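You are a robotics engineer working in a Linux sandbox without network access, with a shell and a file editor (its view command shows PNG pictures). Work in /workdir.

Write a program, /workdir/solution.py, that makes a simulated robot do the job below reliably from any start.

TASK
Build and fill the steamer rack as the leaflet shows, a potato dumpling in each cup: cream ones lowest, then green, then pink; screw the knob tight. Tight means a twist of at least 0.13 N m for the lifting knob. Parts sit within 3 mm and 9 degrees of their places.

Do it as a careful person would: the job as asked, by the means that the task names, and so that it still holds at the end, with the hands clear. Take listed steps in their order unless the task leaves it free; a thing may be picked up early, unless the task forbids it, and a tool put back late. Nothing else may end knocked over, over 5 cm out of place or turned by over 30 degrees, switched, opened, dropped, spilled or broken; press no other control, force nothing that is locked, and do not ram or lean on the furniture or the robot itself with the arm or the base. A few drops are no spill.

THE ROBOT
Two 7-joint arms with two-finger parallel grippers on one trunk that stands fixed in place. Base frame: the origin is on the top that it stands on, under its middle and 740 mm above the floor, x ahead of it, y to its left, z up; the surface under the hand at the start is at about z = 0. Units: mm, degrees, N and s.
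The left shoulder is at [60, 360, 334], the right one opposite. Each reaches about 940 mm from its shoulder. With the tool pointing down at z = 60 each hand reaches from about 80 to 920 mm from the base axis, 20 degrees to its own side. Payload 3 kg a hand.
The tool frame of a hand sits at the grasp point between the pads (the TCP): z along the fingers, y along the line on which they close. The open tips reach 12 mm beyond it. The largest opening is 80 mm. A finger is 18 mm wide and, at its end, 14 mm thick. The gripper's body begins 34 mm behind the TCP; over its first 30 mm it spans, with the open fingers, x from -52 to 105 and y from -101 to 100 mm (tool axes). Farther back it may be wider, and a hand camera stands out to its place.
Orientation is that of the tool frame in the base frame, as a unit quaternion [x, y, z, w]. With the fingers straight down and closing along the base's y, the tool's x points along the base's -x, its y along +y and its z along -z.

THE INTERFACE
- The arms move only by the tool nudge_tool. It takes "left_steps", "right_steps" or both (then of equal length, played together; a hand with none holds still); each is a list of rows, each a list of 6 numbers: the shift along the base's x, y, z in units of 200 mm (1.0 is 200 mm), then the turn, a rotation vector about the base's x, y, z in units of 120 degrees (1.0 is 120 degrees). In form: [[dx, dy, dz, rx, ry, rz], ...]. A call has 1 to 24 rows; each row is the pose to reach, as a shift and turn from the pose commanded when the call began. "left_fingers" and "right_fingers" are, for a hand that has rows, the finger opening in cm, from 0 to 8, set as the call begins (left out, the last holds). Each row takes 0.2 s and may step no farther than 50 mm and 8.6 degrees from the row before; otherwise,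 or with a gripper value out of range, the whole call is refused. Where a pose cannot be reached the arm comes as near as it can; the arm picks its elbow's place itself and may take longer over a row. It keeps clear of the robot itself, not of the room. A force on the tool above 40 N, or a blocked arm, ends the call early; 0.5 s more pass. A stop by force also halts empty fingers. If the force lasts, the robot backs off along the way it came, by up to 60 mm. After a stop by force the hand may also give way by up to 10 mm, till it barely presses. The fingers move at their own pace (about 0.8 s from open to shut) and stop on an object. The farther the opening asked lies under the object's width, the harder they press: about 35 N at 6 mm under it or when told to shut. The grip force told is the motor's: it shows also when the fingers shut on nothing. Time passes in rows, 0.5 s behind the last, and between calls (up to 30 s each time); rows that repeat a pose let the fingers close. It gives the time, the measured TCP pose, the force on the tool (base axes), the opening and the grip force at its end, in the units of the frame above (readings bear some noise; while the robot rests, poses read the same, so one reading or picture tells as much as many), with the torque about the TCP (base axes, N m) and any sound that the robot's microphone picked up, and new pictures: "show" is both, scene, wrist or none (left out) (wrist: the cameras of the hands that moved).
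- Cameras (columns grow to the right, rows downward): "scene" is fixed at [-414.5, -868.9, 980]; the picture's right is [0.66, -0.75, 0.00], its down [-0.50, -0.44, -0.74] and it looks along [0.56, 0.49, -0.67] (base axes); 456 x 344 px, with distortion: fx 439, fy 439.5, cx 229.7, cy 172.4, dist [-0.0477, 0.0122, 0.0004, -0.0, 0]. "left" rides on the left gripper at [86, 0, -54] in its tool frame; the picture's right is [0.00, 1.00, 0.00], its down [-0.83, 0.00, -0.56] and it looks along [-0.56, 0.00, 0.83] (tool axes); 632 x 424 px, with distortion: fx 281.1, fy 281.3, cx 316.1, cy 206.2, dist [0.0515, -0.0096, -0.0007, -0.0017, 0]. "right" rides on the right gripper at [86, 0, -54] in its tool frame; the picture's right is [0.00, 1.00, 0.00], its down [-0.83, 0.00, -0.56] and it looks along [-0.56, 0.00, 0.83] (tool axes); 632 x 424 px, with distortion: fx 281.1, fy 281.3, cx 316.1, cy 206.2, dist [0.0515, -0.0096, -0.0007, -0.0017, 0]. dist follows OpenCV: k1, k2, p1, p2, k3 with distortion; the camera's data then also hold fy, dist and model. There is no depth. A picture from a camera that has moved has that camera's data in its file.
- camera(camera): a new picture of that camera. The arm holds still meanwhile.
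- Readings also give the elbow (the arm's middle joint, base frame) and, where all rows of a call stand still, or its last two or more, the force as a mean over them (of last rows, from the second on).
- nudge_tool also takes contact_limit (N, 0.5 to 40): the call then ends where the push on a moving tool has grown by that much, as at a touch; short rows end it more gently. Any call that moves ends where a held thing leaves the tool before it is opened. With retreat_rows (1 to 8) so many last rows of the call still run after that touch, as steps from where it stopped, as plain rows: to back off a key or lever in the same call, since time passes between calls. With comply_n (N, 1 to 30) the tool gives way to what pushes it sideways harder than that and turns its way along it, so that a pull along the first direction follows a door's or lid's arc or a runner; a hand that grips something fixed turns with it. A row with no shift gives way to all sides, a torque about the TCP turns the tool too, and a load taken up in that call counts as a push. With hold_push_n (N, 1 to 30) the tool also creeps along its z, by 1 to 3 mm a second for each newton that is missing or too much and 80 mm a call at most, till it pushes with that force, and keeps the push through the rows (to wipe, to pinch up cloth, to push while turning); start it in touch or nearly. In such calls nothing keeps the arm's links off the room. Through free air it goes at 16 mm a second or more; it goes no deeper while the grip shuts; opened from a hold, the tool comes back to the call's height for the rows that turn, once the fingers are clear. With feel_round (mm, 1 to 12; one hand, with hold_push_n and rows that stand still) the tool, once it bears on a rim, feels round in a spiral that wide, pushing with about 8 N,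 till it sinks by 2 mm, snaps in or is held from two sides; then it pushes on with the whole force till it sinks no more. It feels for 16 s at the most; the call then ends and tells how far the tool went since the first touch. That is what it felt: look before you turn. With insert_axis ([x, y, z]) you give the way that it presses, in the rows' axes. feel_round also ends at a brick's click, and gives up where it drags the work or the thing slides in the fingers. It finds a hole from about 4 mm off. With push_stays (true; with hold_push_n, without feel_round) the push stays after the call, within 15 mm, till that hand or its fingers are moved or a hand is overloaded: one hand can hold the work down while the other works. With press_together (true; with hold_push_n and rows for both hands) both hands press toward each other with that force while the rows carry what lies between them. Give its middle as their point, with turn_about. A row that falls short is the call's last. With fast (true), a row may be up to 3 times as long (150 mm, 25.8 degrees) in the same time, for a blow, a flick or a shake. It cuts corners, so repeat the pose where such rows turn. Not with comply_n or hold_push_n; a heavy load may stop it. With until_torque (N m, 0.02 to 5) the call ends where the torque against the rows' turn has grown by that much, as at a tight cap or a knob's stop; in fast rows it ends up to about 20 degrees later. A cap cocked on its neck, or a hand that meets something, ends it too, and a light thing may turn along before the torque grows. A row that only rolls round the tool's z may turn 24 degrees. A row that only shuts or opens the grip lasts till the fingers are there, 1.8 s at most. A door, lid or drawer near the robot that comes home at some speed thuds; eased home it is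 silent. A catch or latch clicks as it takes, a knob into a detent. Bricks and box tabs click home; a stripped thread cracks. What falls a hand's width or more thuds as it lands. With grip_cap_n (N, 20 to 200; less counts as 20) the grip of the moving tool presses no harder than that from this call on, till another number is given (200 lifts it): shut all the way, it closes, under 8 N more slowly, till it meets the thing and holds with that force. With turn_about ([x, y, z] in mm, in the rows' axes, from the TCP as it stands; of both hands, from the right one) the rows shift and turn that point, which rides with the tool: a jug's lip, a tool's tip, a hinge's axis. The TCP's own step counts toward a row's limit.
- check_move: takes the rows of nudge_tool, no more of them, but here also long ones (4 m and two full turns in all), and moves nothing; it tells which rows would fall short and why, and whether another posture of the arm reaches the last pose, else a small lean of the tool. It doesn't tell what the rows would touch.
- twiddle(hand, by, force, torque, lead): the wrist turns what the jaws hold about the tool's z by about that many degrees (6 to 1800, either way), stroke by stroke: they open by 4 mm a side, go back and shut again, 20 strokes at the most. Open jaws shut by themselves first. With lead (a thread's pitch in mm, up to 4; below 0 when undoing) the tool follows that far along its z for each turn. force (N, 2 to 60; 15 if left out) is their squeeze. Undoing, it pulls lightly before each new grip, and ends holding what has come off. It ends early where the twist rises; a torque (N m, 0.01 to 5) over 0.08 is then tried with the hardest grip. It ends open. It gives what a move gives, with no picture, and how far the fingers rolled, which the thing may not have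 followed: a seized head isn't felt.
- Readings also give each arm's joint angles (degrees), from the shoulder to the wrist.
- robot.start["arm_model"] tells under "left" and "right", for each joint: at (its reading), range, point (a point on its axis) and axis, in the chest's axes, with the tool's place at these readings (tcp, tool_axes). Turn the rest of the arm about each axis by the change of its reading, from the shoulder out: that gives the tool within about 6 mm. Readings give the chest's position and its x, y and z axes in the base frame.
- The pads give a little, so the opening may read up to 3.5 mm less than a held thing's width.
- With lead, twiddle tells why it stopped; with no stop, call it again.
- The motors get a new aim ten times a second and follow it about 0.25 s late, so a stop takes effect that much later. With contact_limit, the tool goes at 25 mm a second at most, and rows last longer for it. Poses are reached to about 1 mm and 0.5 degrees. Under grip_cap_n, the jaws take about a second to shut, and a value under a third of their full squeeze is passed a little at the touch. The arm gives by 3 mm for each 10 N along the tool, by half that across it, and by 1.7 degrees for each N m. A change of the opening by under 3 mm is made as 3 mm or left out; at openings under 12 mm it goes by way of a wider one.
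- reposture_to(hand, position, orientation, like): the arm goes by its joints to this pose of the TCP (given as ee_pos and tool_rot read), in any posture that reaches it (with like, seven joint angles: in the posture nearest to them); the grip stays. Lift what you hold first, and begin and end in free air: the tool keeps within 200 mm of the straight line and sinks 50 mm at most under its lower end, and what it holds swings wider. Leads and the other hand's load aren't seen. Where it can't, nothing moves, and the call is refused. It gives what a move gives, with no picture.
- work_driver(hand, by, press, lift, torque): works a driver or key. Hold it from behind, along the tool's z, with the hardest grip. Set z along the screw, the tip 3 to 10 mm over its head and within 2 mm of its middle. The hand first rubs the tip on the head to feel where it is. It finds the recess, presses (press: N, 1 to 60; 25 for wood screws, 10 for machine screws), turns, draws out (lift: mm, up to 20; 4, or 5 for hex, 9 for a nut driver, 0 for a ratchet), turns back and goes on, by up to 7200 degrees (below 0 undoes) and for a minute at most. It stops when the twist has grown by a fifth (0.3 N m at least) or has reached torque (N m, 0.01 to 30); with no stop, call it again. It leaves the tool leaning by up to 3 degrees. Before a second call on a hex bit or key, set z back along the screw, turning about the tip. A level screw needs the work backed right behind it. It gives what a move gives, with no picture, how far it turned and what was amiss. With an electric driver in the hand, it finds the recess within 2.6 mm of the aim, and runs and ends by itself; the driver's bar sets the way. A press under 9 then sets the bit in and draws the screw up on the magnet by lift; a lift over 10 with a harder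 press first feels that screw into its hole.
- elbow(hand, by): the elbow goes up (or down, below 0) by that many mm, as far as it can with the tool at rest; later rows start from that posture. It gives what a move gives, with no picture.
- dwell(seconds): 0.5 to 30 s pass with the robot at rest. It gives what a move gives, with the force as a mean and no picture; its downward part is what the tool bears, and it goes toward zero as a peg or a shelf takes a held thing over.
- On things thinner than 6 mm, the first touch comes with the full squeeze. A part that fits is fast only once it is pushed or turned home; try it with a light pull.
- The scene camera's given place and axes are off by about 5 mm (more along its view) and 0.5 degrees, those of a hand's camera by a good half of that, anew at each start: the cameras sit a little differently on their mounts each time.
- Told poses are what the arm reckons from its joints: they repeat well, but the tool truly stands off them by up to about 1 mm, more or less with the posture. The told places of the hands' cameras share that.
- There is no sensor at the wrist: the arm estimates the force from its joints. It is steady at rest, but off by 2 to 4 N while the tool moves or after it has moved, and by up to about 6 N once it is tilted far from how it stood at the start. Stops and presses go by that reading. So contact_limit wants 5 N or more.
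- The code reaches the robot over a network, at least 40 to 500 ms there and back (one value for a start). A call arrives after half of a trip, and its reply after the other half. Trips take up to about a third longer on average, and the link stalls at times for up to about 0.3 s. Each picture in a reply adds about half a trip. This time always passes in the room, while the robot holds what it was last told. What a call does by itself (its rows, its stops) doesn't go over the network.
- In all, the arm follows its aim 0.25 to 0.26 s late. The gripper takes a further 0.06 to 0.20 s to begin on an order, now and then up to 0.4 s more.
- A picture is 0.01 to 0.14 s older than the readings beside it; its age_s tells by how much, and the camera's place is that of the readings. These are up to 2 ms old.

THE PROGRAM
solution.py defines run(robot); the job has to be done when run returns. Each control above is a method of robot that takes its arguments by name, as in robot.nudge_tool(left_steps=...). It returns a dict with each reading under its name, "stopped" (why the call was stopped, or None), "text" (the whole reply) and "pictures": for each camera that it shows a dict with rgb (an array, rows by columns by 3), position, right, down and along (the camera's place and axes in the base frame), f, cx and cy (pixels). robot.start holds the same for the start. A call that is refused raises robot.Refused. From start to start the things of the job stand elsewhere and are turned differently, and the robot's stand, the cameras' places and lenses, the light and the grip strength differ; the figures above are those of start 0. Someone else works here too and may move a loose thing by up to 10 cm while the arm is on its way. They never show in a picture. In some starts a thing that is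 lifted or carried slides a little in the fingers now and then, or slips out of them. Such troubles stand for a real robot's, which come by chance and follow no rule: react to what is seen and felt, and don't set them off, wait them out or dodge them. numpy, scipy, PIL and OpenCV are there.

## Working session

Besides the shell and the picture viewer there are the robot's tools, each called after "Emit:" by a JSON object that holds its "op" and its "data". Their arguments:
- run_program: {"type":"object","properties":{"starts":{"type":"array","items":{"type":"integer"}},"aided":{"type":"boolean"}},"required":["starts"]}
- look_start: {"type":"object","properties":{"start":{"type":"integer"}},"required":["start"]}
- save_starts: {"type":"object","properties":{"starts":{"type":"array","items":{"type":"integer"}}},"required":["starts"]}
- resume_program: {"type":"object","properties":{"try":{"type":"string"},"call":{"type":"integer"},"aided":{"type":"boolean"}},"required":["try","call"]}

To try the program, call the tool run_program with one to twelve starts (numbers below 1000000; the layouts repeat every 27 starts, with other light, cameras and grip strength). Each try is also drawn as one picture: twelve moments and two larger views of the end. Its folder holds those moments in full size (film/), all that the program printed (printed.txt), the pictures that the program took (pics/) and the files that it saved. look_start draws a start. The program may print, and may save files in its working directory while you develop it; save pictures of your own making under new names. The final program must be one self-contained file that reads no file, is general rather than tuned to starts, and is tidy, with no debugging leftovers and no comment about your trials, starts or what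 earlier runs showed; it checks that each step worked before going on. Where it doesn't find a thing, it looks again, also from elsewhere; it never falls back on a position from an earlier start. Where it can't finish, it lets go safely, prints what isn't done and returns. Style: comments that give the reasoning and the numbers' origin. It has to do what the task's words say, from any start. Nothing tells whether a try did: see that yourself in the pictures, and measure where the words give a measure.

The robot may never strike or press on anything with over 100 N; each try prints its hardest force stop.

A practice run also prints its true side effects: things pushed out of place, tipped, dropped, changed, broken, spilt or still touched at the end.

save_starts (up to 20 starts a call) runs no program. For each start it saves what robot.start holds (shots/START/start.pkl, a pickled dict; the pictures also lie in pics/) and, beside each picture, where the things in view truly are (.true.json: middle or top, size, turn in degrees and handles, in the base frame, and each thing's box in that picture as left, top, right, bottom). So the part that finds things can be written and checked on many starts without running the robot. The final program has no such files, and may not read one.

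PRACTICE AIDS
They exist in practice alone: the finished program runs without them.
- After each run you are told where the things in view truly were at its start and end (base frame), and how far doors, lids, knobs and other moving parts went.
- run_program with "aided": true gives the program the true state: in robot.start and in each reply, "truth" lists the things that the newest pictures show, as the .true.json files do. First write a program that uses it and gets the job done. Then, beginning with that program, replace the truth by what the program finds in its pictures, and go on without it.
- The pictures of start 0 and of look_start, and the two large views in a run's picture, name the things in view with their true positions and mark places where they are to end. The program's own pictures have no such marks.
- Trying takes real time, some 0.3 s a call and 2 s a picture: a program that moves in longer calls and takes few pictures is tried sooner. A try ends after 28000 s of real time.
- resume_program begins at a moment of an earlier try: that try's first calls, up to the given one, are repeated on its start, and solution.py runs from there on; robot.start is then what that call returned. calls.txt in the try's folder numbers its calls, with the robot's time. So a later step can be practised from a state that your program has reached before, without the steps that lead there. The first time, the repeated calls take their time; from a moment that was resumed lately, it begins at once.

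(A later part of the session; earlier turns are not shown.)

```bash
cd /workdir; cat ex18.py; cat t32.py; cat dbg.py
```

```text
def run(robot):
    robot=Counted(robot); rng=np.random.default_rng(int(abs(robot.start['left_ee_pos'][0])*10))
    H=Hand(robot,'right'); Hand(robot,'left').go(pose([380,480,500],0,0))
    def tru(): return [t for t in robot.camera(camera='right')['truth'] if 'dumpling' in t['name']]
    def nearest(p): return np.array(min(tru(),key=lambda t:np.linalg.norm(np.array(t['centre'])-p))['centre'])
    H.go(pose([350,-520,300],-20,-25))
    D=[t for t in tru() if apart(t['centre'],SHOULDER)>250]
    for d in D:
        home=at_height(d['centre'],10); kind=d['name'][:4]; yaw0=bearing(home-SHOULDER)+25
        H.go(lifted(H.pose,30))
        for trial in range(7):
          try:
            yaw=yaw0+rng.uniform(-35,35); H.fingers(46)
            g=poses_for(home+14.5*UP,dumpling_in_hand(-25),[yaw],-25)[0]; H.go(lifted(g,45))
            c=nearest(home+14.5*UP)
            if apart(c,home)>8: log('gone',kind); break
            g[:2]+=(c-home)[:2]+rng.normal(0,0.4,2); stops=0
            if kind=='beet': H.fingers(41.5)
            else: H.fingers(31); H.fingers(36.6 if kind=='plai' else 35.6)
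            w0=H.opening; H.go(lifted(g,15),stride=10); H.centre(np.zeros(3),g[:3]+15*UP,0.6)
            while H.pose[2]>g[2]+1.5 and stops<4:
                n=22 if kind=='spin' else 8; dz=H.pose[2]-g[2]
                if not H.shift(np.outer(np.minimum(np.arange(1,n+2),n),-UP*dz/n),contact_limit=20): break
                stops+=1
            if kind=='beet': H.fingers(37.0); H.note(robot.dwell(seconds=1))
            a=(H.opening,H.grip); s1=H.follow([lifted(g,35)],stride=10); r1=nearest(H.pose[:3])-H.pose[:3]-(c-g[:3]); r2=r1; s2=None
            if r1[2]>-15:
                s2=H.follow([lifted(g,35)+[60,-40,60,25,0,0],lifted(g,35)],stride=28); r2=nearest(H.pose[:3])-H.pose[:3]-(c-g[:3])
            log('T',kind,w0,stops,*a,int(bool(s1)),int(bool(s2)),H.opening,H.grip,*r1.round(1),*r2.round(1))
            g[:2]-=(c-home)[:2]
            if r2[2]>-15: H.follow([lifted(g,3)],stride=10)
            H.fingers(46); H.go(lifted(g,45))
          except Trouble as e: log('trouble',e); H.fingers(50); H.follow([lifted(H.pose,50)])
import glob,sys,numpy as np
np.set_printoptions(suppress=True,precision=1,linewidth=170)
rows={}
for f in sorted(glob.glob('runs/%s*/log.txt'%sys.argv[1])):
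    other=[l[:60] for l in open(f) if l.startswith(('gone','trouble'))]; print(f,len(other),other[:2])
    for l in open(f):
        if l.startswith('T '): p=l.split(); rows.setdefault(p[1],[]).append([int(f[14:16]),*map(float,p[2:])])
for k,r in rows.items():
    r=np.array(r); lost1=r[:,11]<-15; lost2=(r[:,14]<-15)&~lost1; slid=(np.linalg.norm(r[:,12:15],axis=1)>3.5)&~lost1&~lost2
    print(k,len(r),'stops',(r[:,2]>0).sum(),'pulse>4N',(r[:,4]>4).sum(),'missed',lost1.sum(),'dropped',lost2.sum(),'slid',slid.sum(),'flag',r[:,5].sum(),r[:,6].sum(),'w',r[:,3].mean().round(2),r[:,3].std().round(2),'g',r[:,4].mean().round(2))
    print(r[lost1|lost2|slid|(r[:,4]>4)][:14])

# ---- development only
import pickle
_print=print
def log(*a): _print(*a, file=open("log.txt","a"))
def print(*a): log(*a); _print(*[str(np.round(x,1) if isinstance(x,(float,np.ndarray)) else x)[:90] for x in a])
np.set_printoptions(suppress=True, precision=2, linewidth=200)
_look = Hand.look
_count = [0]
def look(self, name=None):
    r = self.robot.camera(camera=self.side); p = dict(r["pictures"][self.side])
    p.update(width=self.opening, truth=r.get("truth"), mount=self.mount, tic=self.tool_in_camera)
    _count[0] += 1
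    name = name or "%03d" % _count[0]
    pickle.dump(p, open(name + ".pkl", "wb"))
    v = View(p, self.mount, self.tool_in_camera, self.opening); v.truth = r.get("truth"); v.name = name
    return v
Hand.look = look
def sh(H, tag): print(tag, H.pose, "F", H.force, "w", H.opening, H.grip)
def truth(v, k): return [t for t in v.truth if k in t["name"]]
def tr(v, *ks):
    for k in ks:
        for t in truth(v, k): print("     T", t["name"], t["centre"], t["yaw"], t["tilt"])
def prime(robot):
    s = dict(robot.dwell(seconds=0.5)); p = robot.camera(camera="right")["pictures"]["right"]
    s["pictures"] = dict(right=p, left=p); robot.start = s
class Counted:
    def __init__(s, robot): s._r = robot; s.n = 0; s.t = 0; s.start = robot.start; s.Refused = robot.Refused
    def __getattr__(s, k):
        f = getattr(s._r, k)
        def g(**a):
            s.n += 1; r = f(**a)
            if isinstance(r, dict) and k != "check_move":
                x = {q: v for q, v in r.items() if not q.startswith(("left", "right", "chest", "stopped in", "stops so")) and q not in ("t", "taken", "text", "pictures", "truth", "fingers rolled", "strokes") and v is not None}
                if x and not (list(x) == ["stopped"] and "contact_limit" in a and "force" in x["stopped"]): log("  !", s.n, k, r.get("t"), str(x)[:260])
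                if "t" in r: s.t = r["t"]
                if "right_elbow" in r:
                    s.last = r
                    open("arm.txt", "a").write(" ".join("%.3f" % v for v in [s.n, s.t, *r["right_ee_pos"], *r["right_tool_rot"], *r["right_joint angles"], *r["right_elbow"], r["right_width"], r["right_grasp_force"], *r["right_wrist_force"]]) + "\n")
            elif k == "check_move" and "fall short" in r["text"]: open("refused.txt", "a").write("%d %s\n" % (s.n, r["text"][:700].replace("\n", " ")))
            return r
        return g
def keep(job, k, n):
    import copy
    st = dict(table=job.table, leaflet=job.leaflet, board=job.board, things=[t.__dict__ for t in job.things], rack=job.rack.__dict__, mount=job.hand.mount, tic=job.hand.tool_in_camera, yaw=job.hand.pose[3])
    pickle.dump(st, open("state%02d.pkl" % k, "wb"))
def restore(robot, st):
    prime(robot); job = Job(robot)
    job.table, job.leaflet, job.board = st["table"], st["leaflet"], st["board"]
    job.shunned=[]; job.things = [Thing(**t) for t in st["things"]]; job.rack.__dict__.update(st["rack"])
    job.hand.mount, job.hand.tool_in_camera = st["mount"], st["tic"]; job.hand.pose[3] = st["yaw"] + wrap(job.hand.pose[3] - st["yaw"])
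    return job
def say(*a): log(*[np.round(x,2) if isinstance(x,(float,np.floating)) else {k:round(float(v),1) for k,v in x.items()} if isinstance(x,dict) else x for x in a])
import time
_k=[0]
def mark(job):
    keep(job,_k[0],0); log('#',_k[0],job.rack.next,'call',job.robot.n,'pic',_count[0],'t',job.robot.t,'cpu',int(time.process_time())); _k[0]+=1
_run=run
def run(robot): _run(Counted(robot))
```

```bash
cd /workdir; cat src/20_view.py; sed -n 1,300p src/30_find.py
```

```text
# ---------------------------------------------------------------- pictures

def camera_axes(picture):
    told = np.column_stack([picture["right"], picture["down"], picture["along"]])
    return Rotation.from_matrix(told).as_matrix()


def blur(image, sigma):
    return cv2.GaussianBlur(image, None, sigma)


def disc_kernel(diameter):
    size = int(diameter) // 2 * 2 + 1
    return cv2.getStructuringElement(cv2.MORPH_ELLIPSE, (size, size))


def look_up(image, uv, outside=np.nan):
    """The image's values at pixel positions of any shape."""
    flat = uv.reshape(-1, uv.shape[-2] if uv.ndim > 1 else 1, 2).astype(np.float32)
    values = cv2.remap(image, flat[..., 0], flat[..., 1], cv2.INTER_LINEAR,
                       borderValue=(outside,) * 3)
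    return values.reshape(uv.shape[:-1] + image.shape[2:])


class View:
    """A hand camera's picture, with the camera's place corrected by `mount`
    (a shift and a turn in the camera's own axes)."""

    def __init__(self, picture, mount, tool_in_camera, opening):
        self.K = np.array([[picture["f"], 0, picture["cx"]],
                           [0, picture["fy"], picture["cy"]], [0, 0, 1]])
        self.dist = np.array(picture["dist"], float)
        self.told = np.array(picture["position"], float), camera_axes(picture)
        self.tcp = self.told[0] + self.told[1] @ tool_in_camera[0]
        self.tool_axes = self.told[1] @ tool_in_camera[1]
        self.remount(mount)
        # In logarithms, shade and colour cast are mere offsets.
        self.log = np.log(picture["rgb"].astype(np.float32) + 6)
        self.grey = self.log.mean(2)
        # Blur leaves an edge in its place only in the plain values.
        self.light = picture["rgb"].astype(np.float32).mean(2)
        self.free = self._past_fingers(opening)

    def remount(self, mount):
        self.eye = self.told[0] + self.told[1] @ mount[:3]
        self.axes = self.told[1] @ turned(mount[3:])

    def project(self, points):
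        c = (np.asarray(points, float) - self.eye) @ self.axes
        depth = np.maximum(c[..., 2], 1.0)
        x, y = np.clip(c[..., 0] / depth, -2, 2), np.clip(c[..., 1] / depth, -2, 2)
        k1, k2, p1, p2, k3 = self.dist
        r2 = x * x + y * y
        gain = 1 + r2 * (k1 + r2 * (k2 + r2 * k3))
        xd = x * gain + 2 * p1 * x * y + p2 * (r2 + 2 * x * x)
        yd = y * gain + p1 * (r2 + 2 * y * y) + 2 * p2 * x * y
        return np.stack([xd, yd], -1) * np.diag(self.K)[:2] + self.K[:2, 2]

    def rays(self, uv):
        """Unit directions of sight through these pixels."""
        n = cv2.undistortPoints(np.asarray(uv, float).reshape(-1, 1, 2), self.K, self.dist)[:, 0]
        d = np.column_stack([n, np.ones(len(n))]) @ self.axes.T
        return d / np.linalg.norm(d, axis=1, keepdims=True)

    def on_level(self, uv, z):
        d = self.rays(uv)
        return self.eye + d * (z - self.eye[2]) / np.minimum(d[:, 2:], -1e-3)

    def sees(self, points):
        """Which of the points lie in the picture and not behind a finger."""
        return look_up(self.free, self.project(points), 0) > 0.99

    def flat(self, image, centre, half, step, axes=np.eye(3)):
        """The image redrawn on a square of a plane, and the plane's point for each pixel."""
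        a = np.arange(-half, half + step / 2, step)
        points = centre + a[:, None, None] * axes[:, 0] + a[None, :, None] * axes[:, 1]
        return look_up(image, self.project(points)), points

    def _past_fingers(self, opening):
        free = np.ones(self.grey.shape, np.float32)
        for low, high in finger_boxes(opening):
            corners = box_corners(low - 2, high + 2) @ self.tool_axes.T + self.tcp
            cv2.fillConvexPoly(free, cv2.convexHull(self.project(corners).astype(np.int32)), 0)
        return free

    def tints(self, table):
        """Per pixel: warmth (red over blue) and greenness, both counted from the table's."""
        return tints_of(blur(self.log, 1.0)) - table


def tints_of(log):
    r, g, b = log[..., 0], log[..., 1], log[..., 2]
    return np.stack([r - b, g - (r + b) / 2], -1)


def table_tint(view):
    """The table's colour: the commonest one in a view from high above."""
    tints = tints_of(blur(view.log, 2.0))[view.free > 0][::7]
    bluer = tints[tints[:, 0] <= np.percentile(tints[:, 0], 55)]
    return np.median(bluer, axis=0)


# ---------------------------------------------------------------- finding things
# Tints counted from the table's blue: steel has a warmth of 0.15 to 0.4, wood and
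# dumplings over 0.5. Greenness is about -0.04 for wood, 0 for steel, 0.09 for cream,
# 0.47 for green and -0.43 for pink dumplings.

def on_table(point):
    """Whether this lies ahead of the robot's bases and between the side walls."""
    return 60 < point[0] < 720 and -780 < point[1] < 420


def not_table(view, table):
    """1 where a pixel shows anything but the table; NaN behind the fingers."""
    warmth = view.tints(table)[..., 0]
    glare = view.log.min(2) > np.log(235)
    return np.where(view.free > 0, (warmth > 0.1) | glare, np.nan).astype(np.float32)


def ring_mean(image, inner, outer):
    """Mean of the known pixels in a ring round each pixel, and the share that is known."""
    r = np.hypot(*(np.indices((2 * int(outer) + 3,) * 2) - int(outer) - 1))
    kernel = ((r >= inner) & (r <= outer)).astype(np.float32)
    kernel /= kernel.sum()
    known = cv2.filter2D(np.isfinite(image).astype(np.float32), -1, kernel,
                         borderType=cv2.BORDER_CONSTANT)
    total = cv2.filter2D(np.nan_to_num(image), -1, kernel, borderType=cv2.BORDER_CONSTANT)
    return total / np.maximum(known, 1e-3), known


def peaks(score, least, spacing):
    """Rows and columns of the local maxima over `least`, the best first."""
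    score = np.nan_to_num(score, nan=-9).astype(np.float32)
    tops = np.argwhere((score >= cv2.dilate(score, np.ones((5, 5)))) & (score > least))
    kept = []
    for top in sorted(tops, key=lambda t: -score[tuple(t)]):
        if all(np.hypot(*(top - k)) > spacing for k in kept):
            kept.append(top)
    return [tuple(k) for k in kept]


def vertex(before, at, after):
    """Where the parabola through three samples peaks, from the middle one."""
    return np.clip((before - after) / np.minimum(2 * (before - 2 * at + after), -1e-9), -1, 1)


def below_camera(view, z):
    """Middle and half width of the square at height z that the picture covers best."""
    middle = view.on_level(view.K[:2, 2], z)[0]
    return middle, min(1.1 * np.linalg.norm(middle - view.eye), 480)


def edge_points(view, image, points, normals, reach):
    """Slides each point along its normal to where the image rises most steeply.
    Returns the moved points of those that met an edge."""
    steps = np.linspace(-reach, reach, 41)
    line = points[:, None] + steps[:, None] * normals[:, None]
    values = cv2.GaussianBlur(look_up(image, view.project(line)), (7, 1), 1.2)
    rise = np.nan_to_num(np.gradient(values, axis=1))
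    rows, k = np.arange(len(points)), rise[:, 1:-1].argmax(1) + 1
    best = rise[rows, k]
    shift = steps[k] + vertex(rise[rows, k - 1], best, rise[rows, k + 1]) * reach / 20
    met = view.sees(line).all(1) & (best > 0.3 * np.median(best)) & (abs(shift) < 0.9 * reach)
    return (points + shift[:, None] * normals)[met], met


def fit_circle(view, image, centre, radius, reach):
    """The level circle near the given one across which the image rises outwards:
    its centre, its radius and the share of its outline that agrees."""
    normals = ring(1, 0, 72)
    centre, share = np.array(centre, float), 0.0
    for span in (reach, reach * 0.6):
        found, _ = edge_points(view, image, centre + radius * normals, normals, span)
        if len(found) < 18:
            return centre, radius, 0.0
        fit = least_squares(lambda x: np.hypot(*(found[:, :2] - x[:2]).T) - x[2],
                            [*centre[:2], radius], loss="cauchy", f_scale=reach / 12)
        centre[:2], radius = fit.x[:2], fit.x[2]
        share = np.sum(abs(fit.fun) < reach / 5) / len(normals)
    return centre, radius, share


def find_discs(view, table, kinds, least=0.62):
    """Discs against the table's blue. `kinds` maps a name to the radius and height of its
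    rim; the result lists (name, centre), the clearest first."""
    step, found = 1.5, []
    steel = not_table(view, table) * (view.tints(table)[..., 0] < 0.55)
    for name, (radius, z) in kinds.items():
        flat, points = view.flat(steel, *below_camera(view, z), step)
        inner, known = ring_mean(flat, (radius - 5) / step, radius / step)
        outer, _ = ring_mean(flat, (radius + 2.5) / step, (radius + 7) / step)
        score = np.where(known > 0.7, inner - outer, 0)
        found += [(score[k], name, points[k]) for k in peaks(score, least, 60 / step)]
    kept = []
    for _, name, centre in sorted(found, key=lambda disc: -disc[0]):
        if all(apart(centre, other) > 50 for _, other in kept):
            kept.append((name, centre))
    return kept


def colour_masks(tints):
    warmth, green = tints[..., 0], tints[..., 1]
    return {"cream": (warmth > 0.48) & (green > 0.025) & (green < 0.22),
            "green": (warmth > 0.4) & (green > 0.22), "pink": (warmth > 0.4) & (green < -0.22)}


def find_dumplings(view, table, support=None):
    """Colour and middle of the underside of each dumpling. Unless `support` tells the height
    that they lie on, it is the table's where that shows round them, and else the board's."""
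    tints, solid, found = view.tints(table), not_table(view, table), []
    for colour, mask in colour_masks(tints).items():
        mask = cv2.morphologyEx((mask & (view.free > 0)).astype(np.uint8), cv2.MORPH_OPEN,
                                disc_kernel(7))
        depth = cv2.distanceTransform(mask, cv2.DIST_L2, 5)
        for row, column in peaks(depth, 5, 10):
            z = support
            if z is None:
                around = [column, row] + ring(1.45 * depth[row, column], 0, 36)[:, :2]
                z = 0.0 if np.sum(look_up(solid, around) < 0.5) > 14 else BOARD_TOP
            guess = view.on_level([column, row], z + DUMPLING_H / 2)[0]
            radius = depth[row, column] * np.linalg.norm(guess - view.eye) / view.K[0, 0]
            if (10 < radius < 30 and on_table(guess)
                    and all(apart(guess, other) > 15 for _, other in found)):
                middle = fit_dumpling(view, tints, guess, colour)
                if middle is not None and all(apart(middle, other) > 15 for _, other in found):
                    found.append((colour, at_height(middle, z)))
    return found


def fit_dumpling(view, tints, guess, colour):
    """The middle of a dumpling of this colour near the guess and at its height, or None.
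    Stretched in z it is a ball, which the rays through its outline touch."""
    stretch, middle = np.array([1, 1, 2 * DUMPLING_R / DUMPLING_H]), guess

    def misses(x, rays):
        to_middle = (at_height(x, guess[2]) - view.eye) * stretch
        return np.linalg.norm(np.cross(rays, to_middle), axis=1) - x[2]

    for reach in (9.0, 5.0, 3.5):
        core = np.median(look_up(tints, view.project(middle + ring(7, 0, 12)), 0), axis=0)
        # Neither shade nor a neighbour's reflection has quite the colour of its core.
        unlike = cv2.magnitude(tints[..., 0] - float(core[0]), 3 * (tints[..., 1] - float(core[1])))
        across = np.linalg.svd([(middle - view.eye) * stretch])[2][1:]
        normals = ring(1, 0, 48)[:, :2] @ across / stretch
        outline, _ = edge_points(view, unlike, middle + (DUMPLING_R - 0.5) * normals, normals, reach)
        if len(outline) < 10 or not colour_masks(core)[colour]:
            return None
        rays = (outline - view.eye) * stretch
        fit = least_squares(misses, [*middle[:2], DUMPLING_R], loss="cauchy", f_scale=reach / 7,
                            args=[rays / np.linalg.norm(rays, axis=1, keepdims=True)])
        middle = at_height(fit.x, guess[2])
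    beyond = look_up(unlike, view.project(middle + 1.2 * (outline - middle)))
    is_round = np.sum((abs(fit.fun) < 1.3) & (beyond > 0.17)) > max(0.55 * len(outline), 11)
    return middle if is_round and 0.8 < fit.x[2] / DUMPLING_R < 1.15 else None


def find_tubes(view, middle, half):
    """Centres of tube ends that face up in this level square: a dark bore in a bright ring."""
    grey, points = view.flat(np.where(view.free > 0, view.grey, np.nan), middle, half, 1.0)
    bore, known = ring_mean(grey, 0, 4.5)
    smooth = blur(grey, 0.8)
    rim = np.sort([np.roll(smooth, np.round(d[:2]).astype(int), (0, 1))
                   for d in ring(9.3, 0, 16)], axis=0)[1]
    found = []
    for k in peaks(np.where(known > 0.95, rim - bore, 0), 0.4, 15):
        centre, radius, share = fit_circle(view, view.light, points[k], TUBE_BORE, 3.0)
        if share > 0.7 and abs(radius - TUBE_BORE) < 1.3:
            found.append(centre)
    return found


def fit_tube(view, top):
    """Middle of a standing tube's upper end within 6 mm of this point, or None."""
    end, clearness = fit_rings(view, top, (TUBE_BORE, TUBE_R), 6)
    bore, wall = (look_up(view.grey, view.project(end + ring(r, 0, 24))) for r in (4.5, 9.4))
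    say('   rings', end - top, clearness, np.percentile(wall, 20) - np.median(bore))
    if clearness < 1.5 or np.percentile(wall, 20) - np.median(bore) < 0.2:
        return None
    return view.on_level(view.project(end), top[2])[0]


def tube_shows(view, top, way):
    """Whether the post passes through a tube's end at this point. Seen from the side `way`,
    square to a face of the post, the bore shows as a dark gap right and left of it."""
    contrasts = []
    for side in heading(way + np.array([90, -90])):
        grey = look_up(view.grey, view.project(top + np.arange(4.5, 11.1, 0.25)[:, None] * side))
        contrasts.append(grey[-11:].max() - grey[:12].min())
    say('   contrasts', np.array(contrasts), way)
    return min(contrasts) > 0.45


def find_knobs(view, table):
    """Centres of the tops of black, knob-sized lumps with the bare table round them."""
    step = 1.5
    square = (*below_camera(view, KNOB_H - 5), step)
    grey, points = view.flat(np.where(view.free > 0, view.grey, np.nan), *square)
    solid, _ = view.flat(not_table(view, table), *square)
    warmth, _ = view.flat(view.tints(table)[..., 0], *square)
    core, known = ring_mean(grey, 0, 13 / step)
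    spread = np.sqrt(abs(ring_mean(grey ** 2, 0, 13 / step)[0] - core ** 2))
    around, known_around = ring_mean(grey, 26 / step, 32 / step)
    likely = ((known > 0.95) & (known_around > 0.5) & (spread < 0.3)
              & (ring_mean(solid, 26 / step, 32 / step)[0] < 0.5)
              & (ring_mean(solid, 0, 13 / step)[0] > 0.6)
              & (ring_mean(warmth, 0, 13 / step)[0] < 0.45))
    found = []
    for k in peaks(np.where(likely, around - core, 0), 0.45, 30 / step):
        centre, radius, share = fit_circle(view, view.grey, at_height(points[k], KNOB_H - 1),
                                           KNOB_R, 7.0)
        if share > 0.5 and abs(radius - KNOB_R) < 3:
            found.append(centre)
    return found


def fit_neck(view, guess):
    """Middle of the knob's underside, from the arc of its round, black neck that faces
    a slanting camera; or None."""
    normals = heading(bearing(view.eye - guess) + np.linspace(-32, 32, 17))
    found, _ = edge_points(view, view.grey, guess + NECK_R * normals, normals, 6.0)
    if len(found) < 11:
        return None
    fit = least_squares(lambda x: np.hypot(*(found[:, :2] - x).T) - NECK_R, guess[:2],
                        loss="cauchy", f_scale=0.2)
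    middle = at_height(fit.x, guess[2])
    inside, outside = (np.median(look_up(view.grey, view.project(middle + r * normals)))
                       for r in (NECK_R - 2, NECK_R + 3))
    return middle if np.median(abs(fit.fun)) < 0.3 and outside - inside > 0.25 else None


def knob_gap(view, post):
    """How far the knob stands above its seat, or None if there is none on the stud. Seen from
    the side, its black head overhangs the neck and stands out against the bright lid."""
    offsets = np.outer([1, -1], np.linspace(13, 15, 5)).reshape(-1, 1)
    seated = at_height(post, KNOB_SEAT + 7.5) + offsets * heading(bearing(view.eye - post) + 90)
    found, _ = edge_points(view, view.grey, seated + 3 * UP, np.tile(-UP, (10, 1)), 10.0)
    if len(found) < 8:
        return None
    above, below = (np.median(look_up(view.grey, view.project(found + dz * UP))) for dz in (4, -4))
    say('   gap', found[:, 2] - seated[0, 2], below - above)
    return found[:, 2].mean() - seated[0, 2] if below - above > 0.5 else None


def find_leaflet(views, table):
    """Middle, backward direction and half width of the leaflet's lower edge, or None.
    It is the first long stretch of paper that is met on the way out from the robot."""
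    step, middle = 3.0, np.array([500.0, -200.0, 0.0])
    flats = [view.flat(not_table(view, table), middle, 480, step) for view in views]
    votes, points = np.array([flat for flat, _ in flats]), flats[0][1]
    paper = np.nansum(votes, 0) > 0.99 * np.isfinite(votes).sum(0)
    unseen = np.isnan(votes).all(0)
    # No part is as much as 200 mm long.
    wide = cv2.morphologyEx((paper | unseen).astype(np.uint8), cv2.MORPH_OPEN,
                            np.ones((9, int(200 / step))), borderValue=0) & paper
    wide[points[..., 0] < middle[0]] = 0
    columns = np.flatnonzero(wide.any(0))
    edge = points[wide.argmax(0)[columns], columns]
    best = None
    for angle in np.arange(-30, 30.1, 0.5) if len(edge) else ():
        depth = edge @ heading(angle)
        agree = abs(depth - depth[:, None]) < 4
        on_line = agree[agree.sum(1).argmax()]
        if best is None or on_line.sum() > len(best[1]):
            best = heading(angle), edge[on_line]
    if best is None or len(best[1]) < 120 / step:
        return None
    # Its ends are where the table shows again behind that line.
    back, edge = best
    along, inside = np.arange(-600, 600, 5.0), edge[len(edge) // 2]
    probes = inside + 25 * back + along[:, None] * np.cross(UP, back)
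    bare = np.any([look_up(not_table(view, table), view.project(probes)) < 0.5 for view in views], 0)
    ends = along[bare & (along < 0)].max(initial=-600), along[bare & (along > 0)].min(initial=600)
    return inside + np.mean(ends) * np.cross(UP, back), back, np.ptp(ends) / 2


CUPS = CUP_AT * heading(np.arange(4) * 90.0 + 45)
CUP_DOTS = np.vstack([[0, 0, 0], ring(8.0, 0, 4), ring(15.2, 0, 12)])
TRAY_DOTS = (CUPS[:, None] + CUP_DOTS).reshape(-1, 3) + DOT_Z * UP


def find_dots(view, origin, axes):
    """The perforations round a tray's guessed pose, as points in the plane of its dots."""
    step = 0.4
    grey, points = view.flat(view.grey, origin + axes[:, 2] * DOT_Z, 100, step, axes)
    smooth = blur(grey, 1.0 / step)
    xx, yy, xy = (cv2.Sobel(smooth, -1, *order, scale=0.25 / step ** 2)
                  for order in ((2, 0), (0, 2), (1, 1)))
    # A dot curves up in every direction; an edge or a groove does not.
    dip = np.nan_to_num((xx + yy) / 2 - np.hypot((xx - yy) / 2, xy))
    top = (dip >= cv2.dilate(dip, np.ones((9, 9)))) & (dip > 0.03)
    i, j = np.nonzero(top[1:-1, 1:-1])
    i, j = i + 1, j + 1
    bowl = np.nan_to_num(xx + yy)
    di = vertex(bowl[i - 1, j], bowl[i, j], bowl[i + 1, j])
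    dj = vertex(bowl[i, j - 1], bowl[i, j], bowl[i, j + 1])
    dots = points[i, j] + step * (di[:, None] * axes[:, 0] + dj[:, None] * axes[:, 1])
    return dots[view.sees(dots)] if len(dots) else dots


def cup_centres(dots):
    """The dots that have four others evenly round them and a ring of more beyond."""
    if len(dots) < 17:
```

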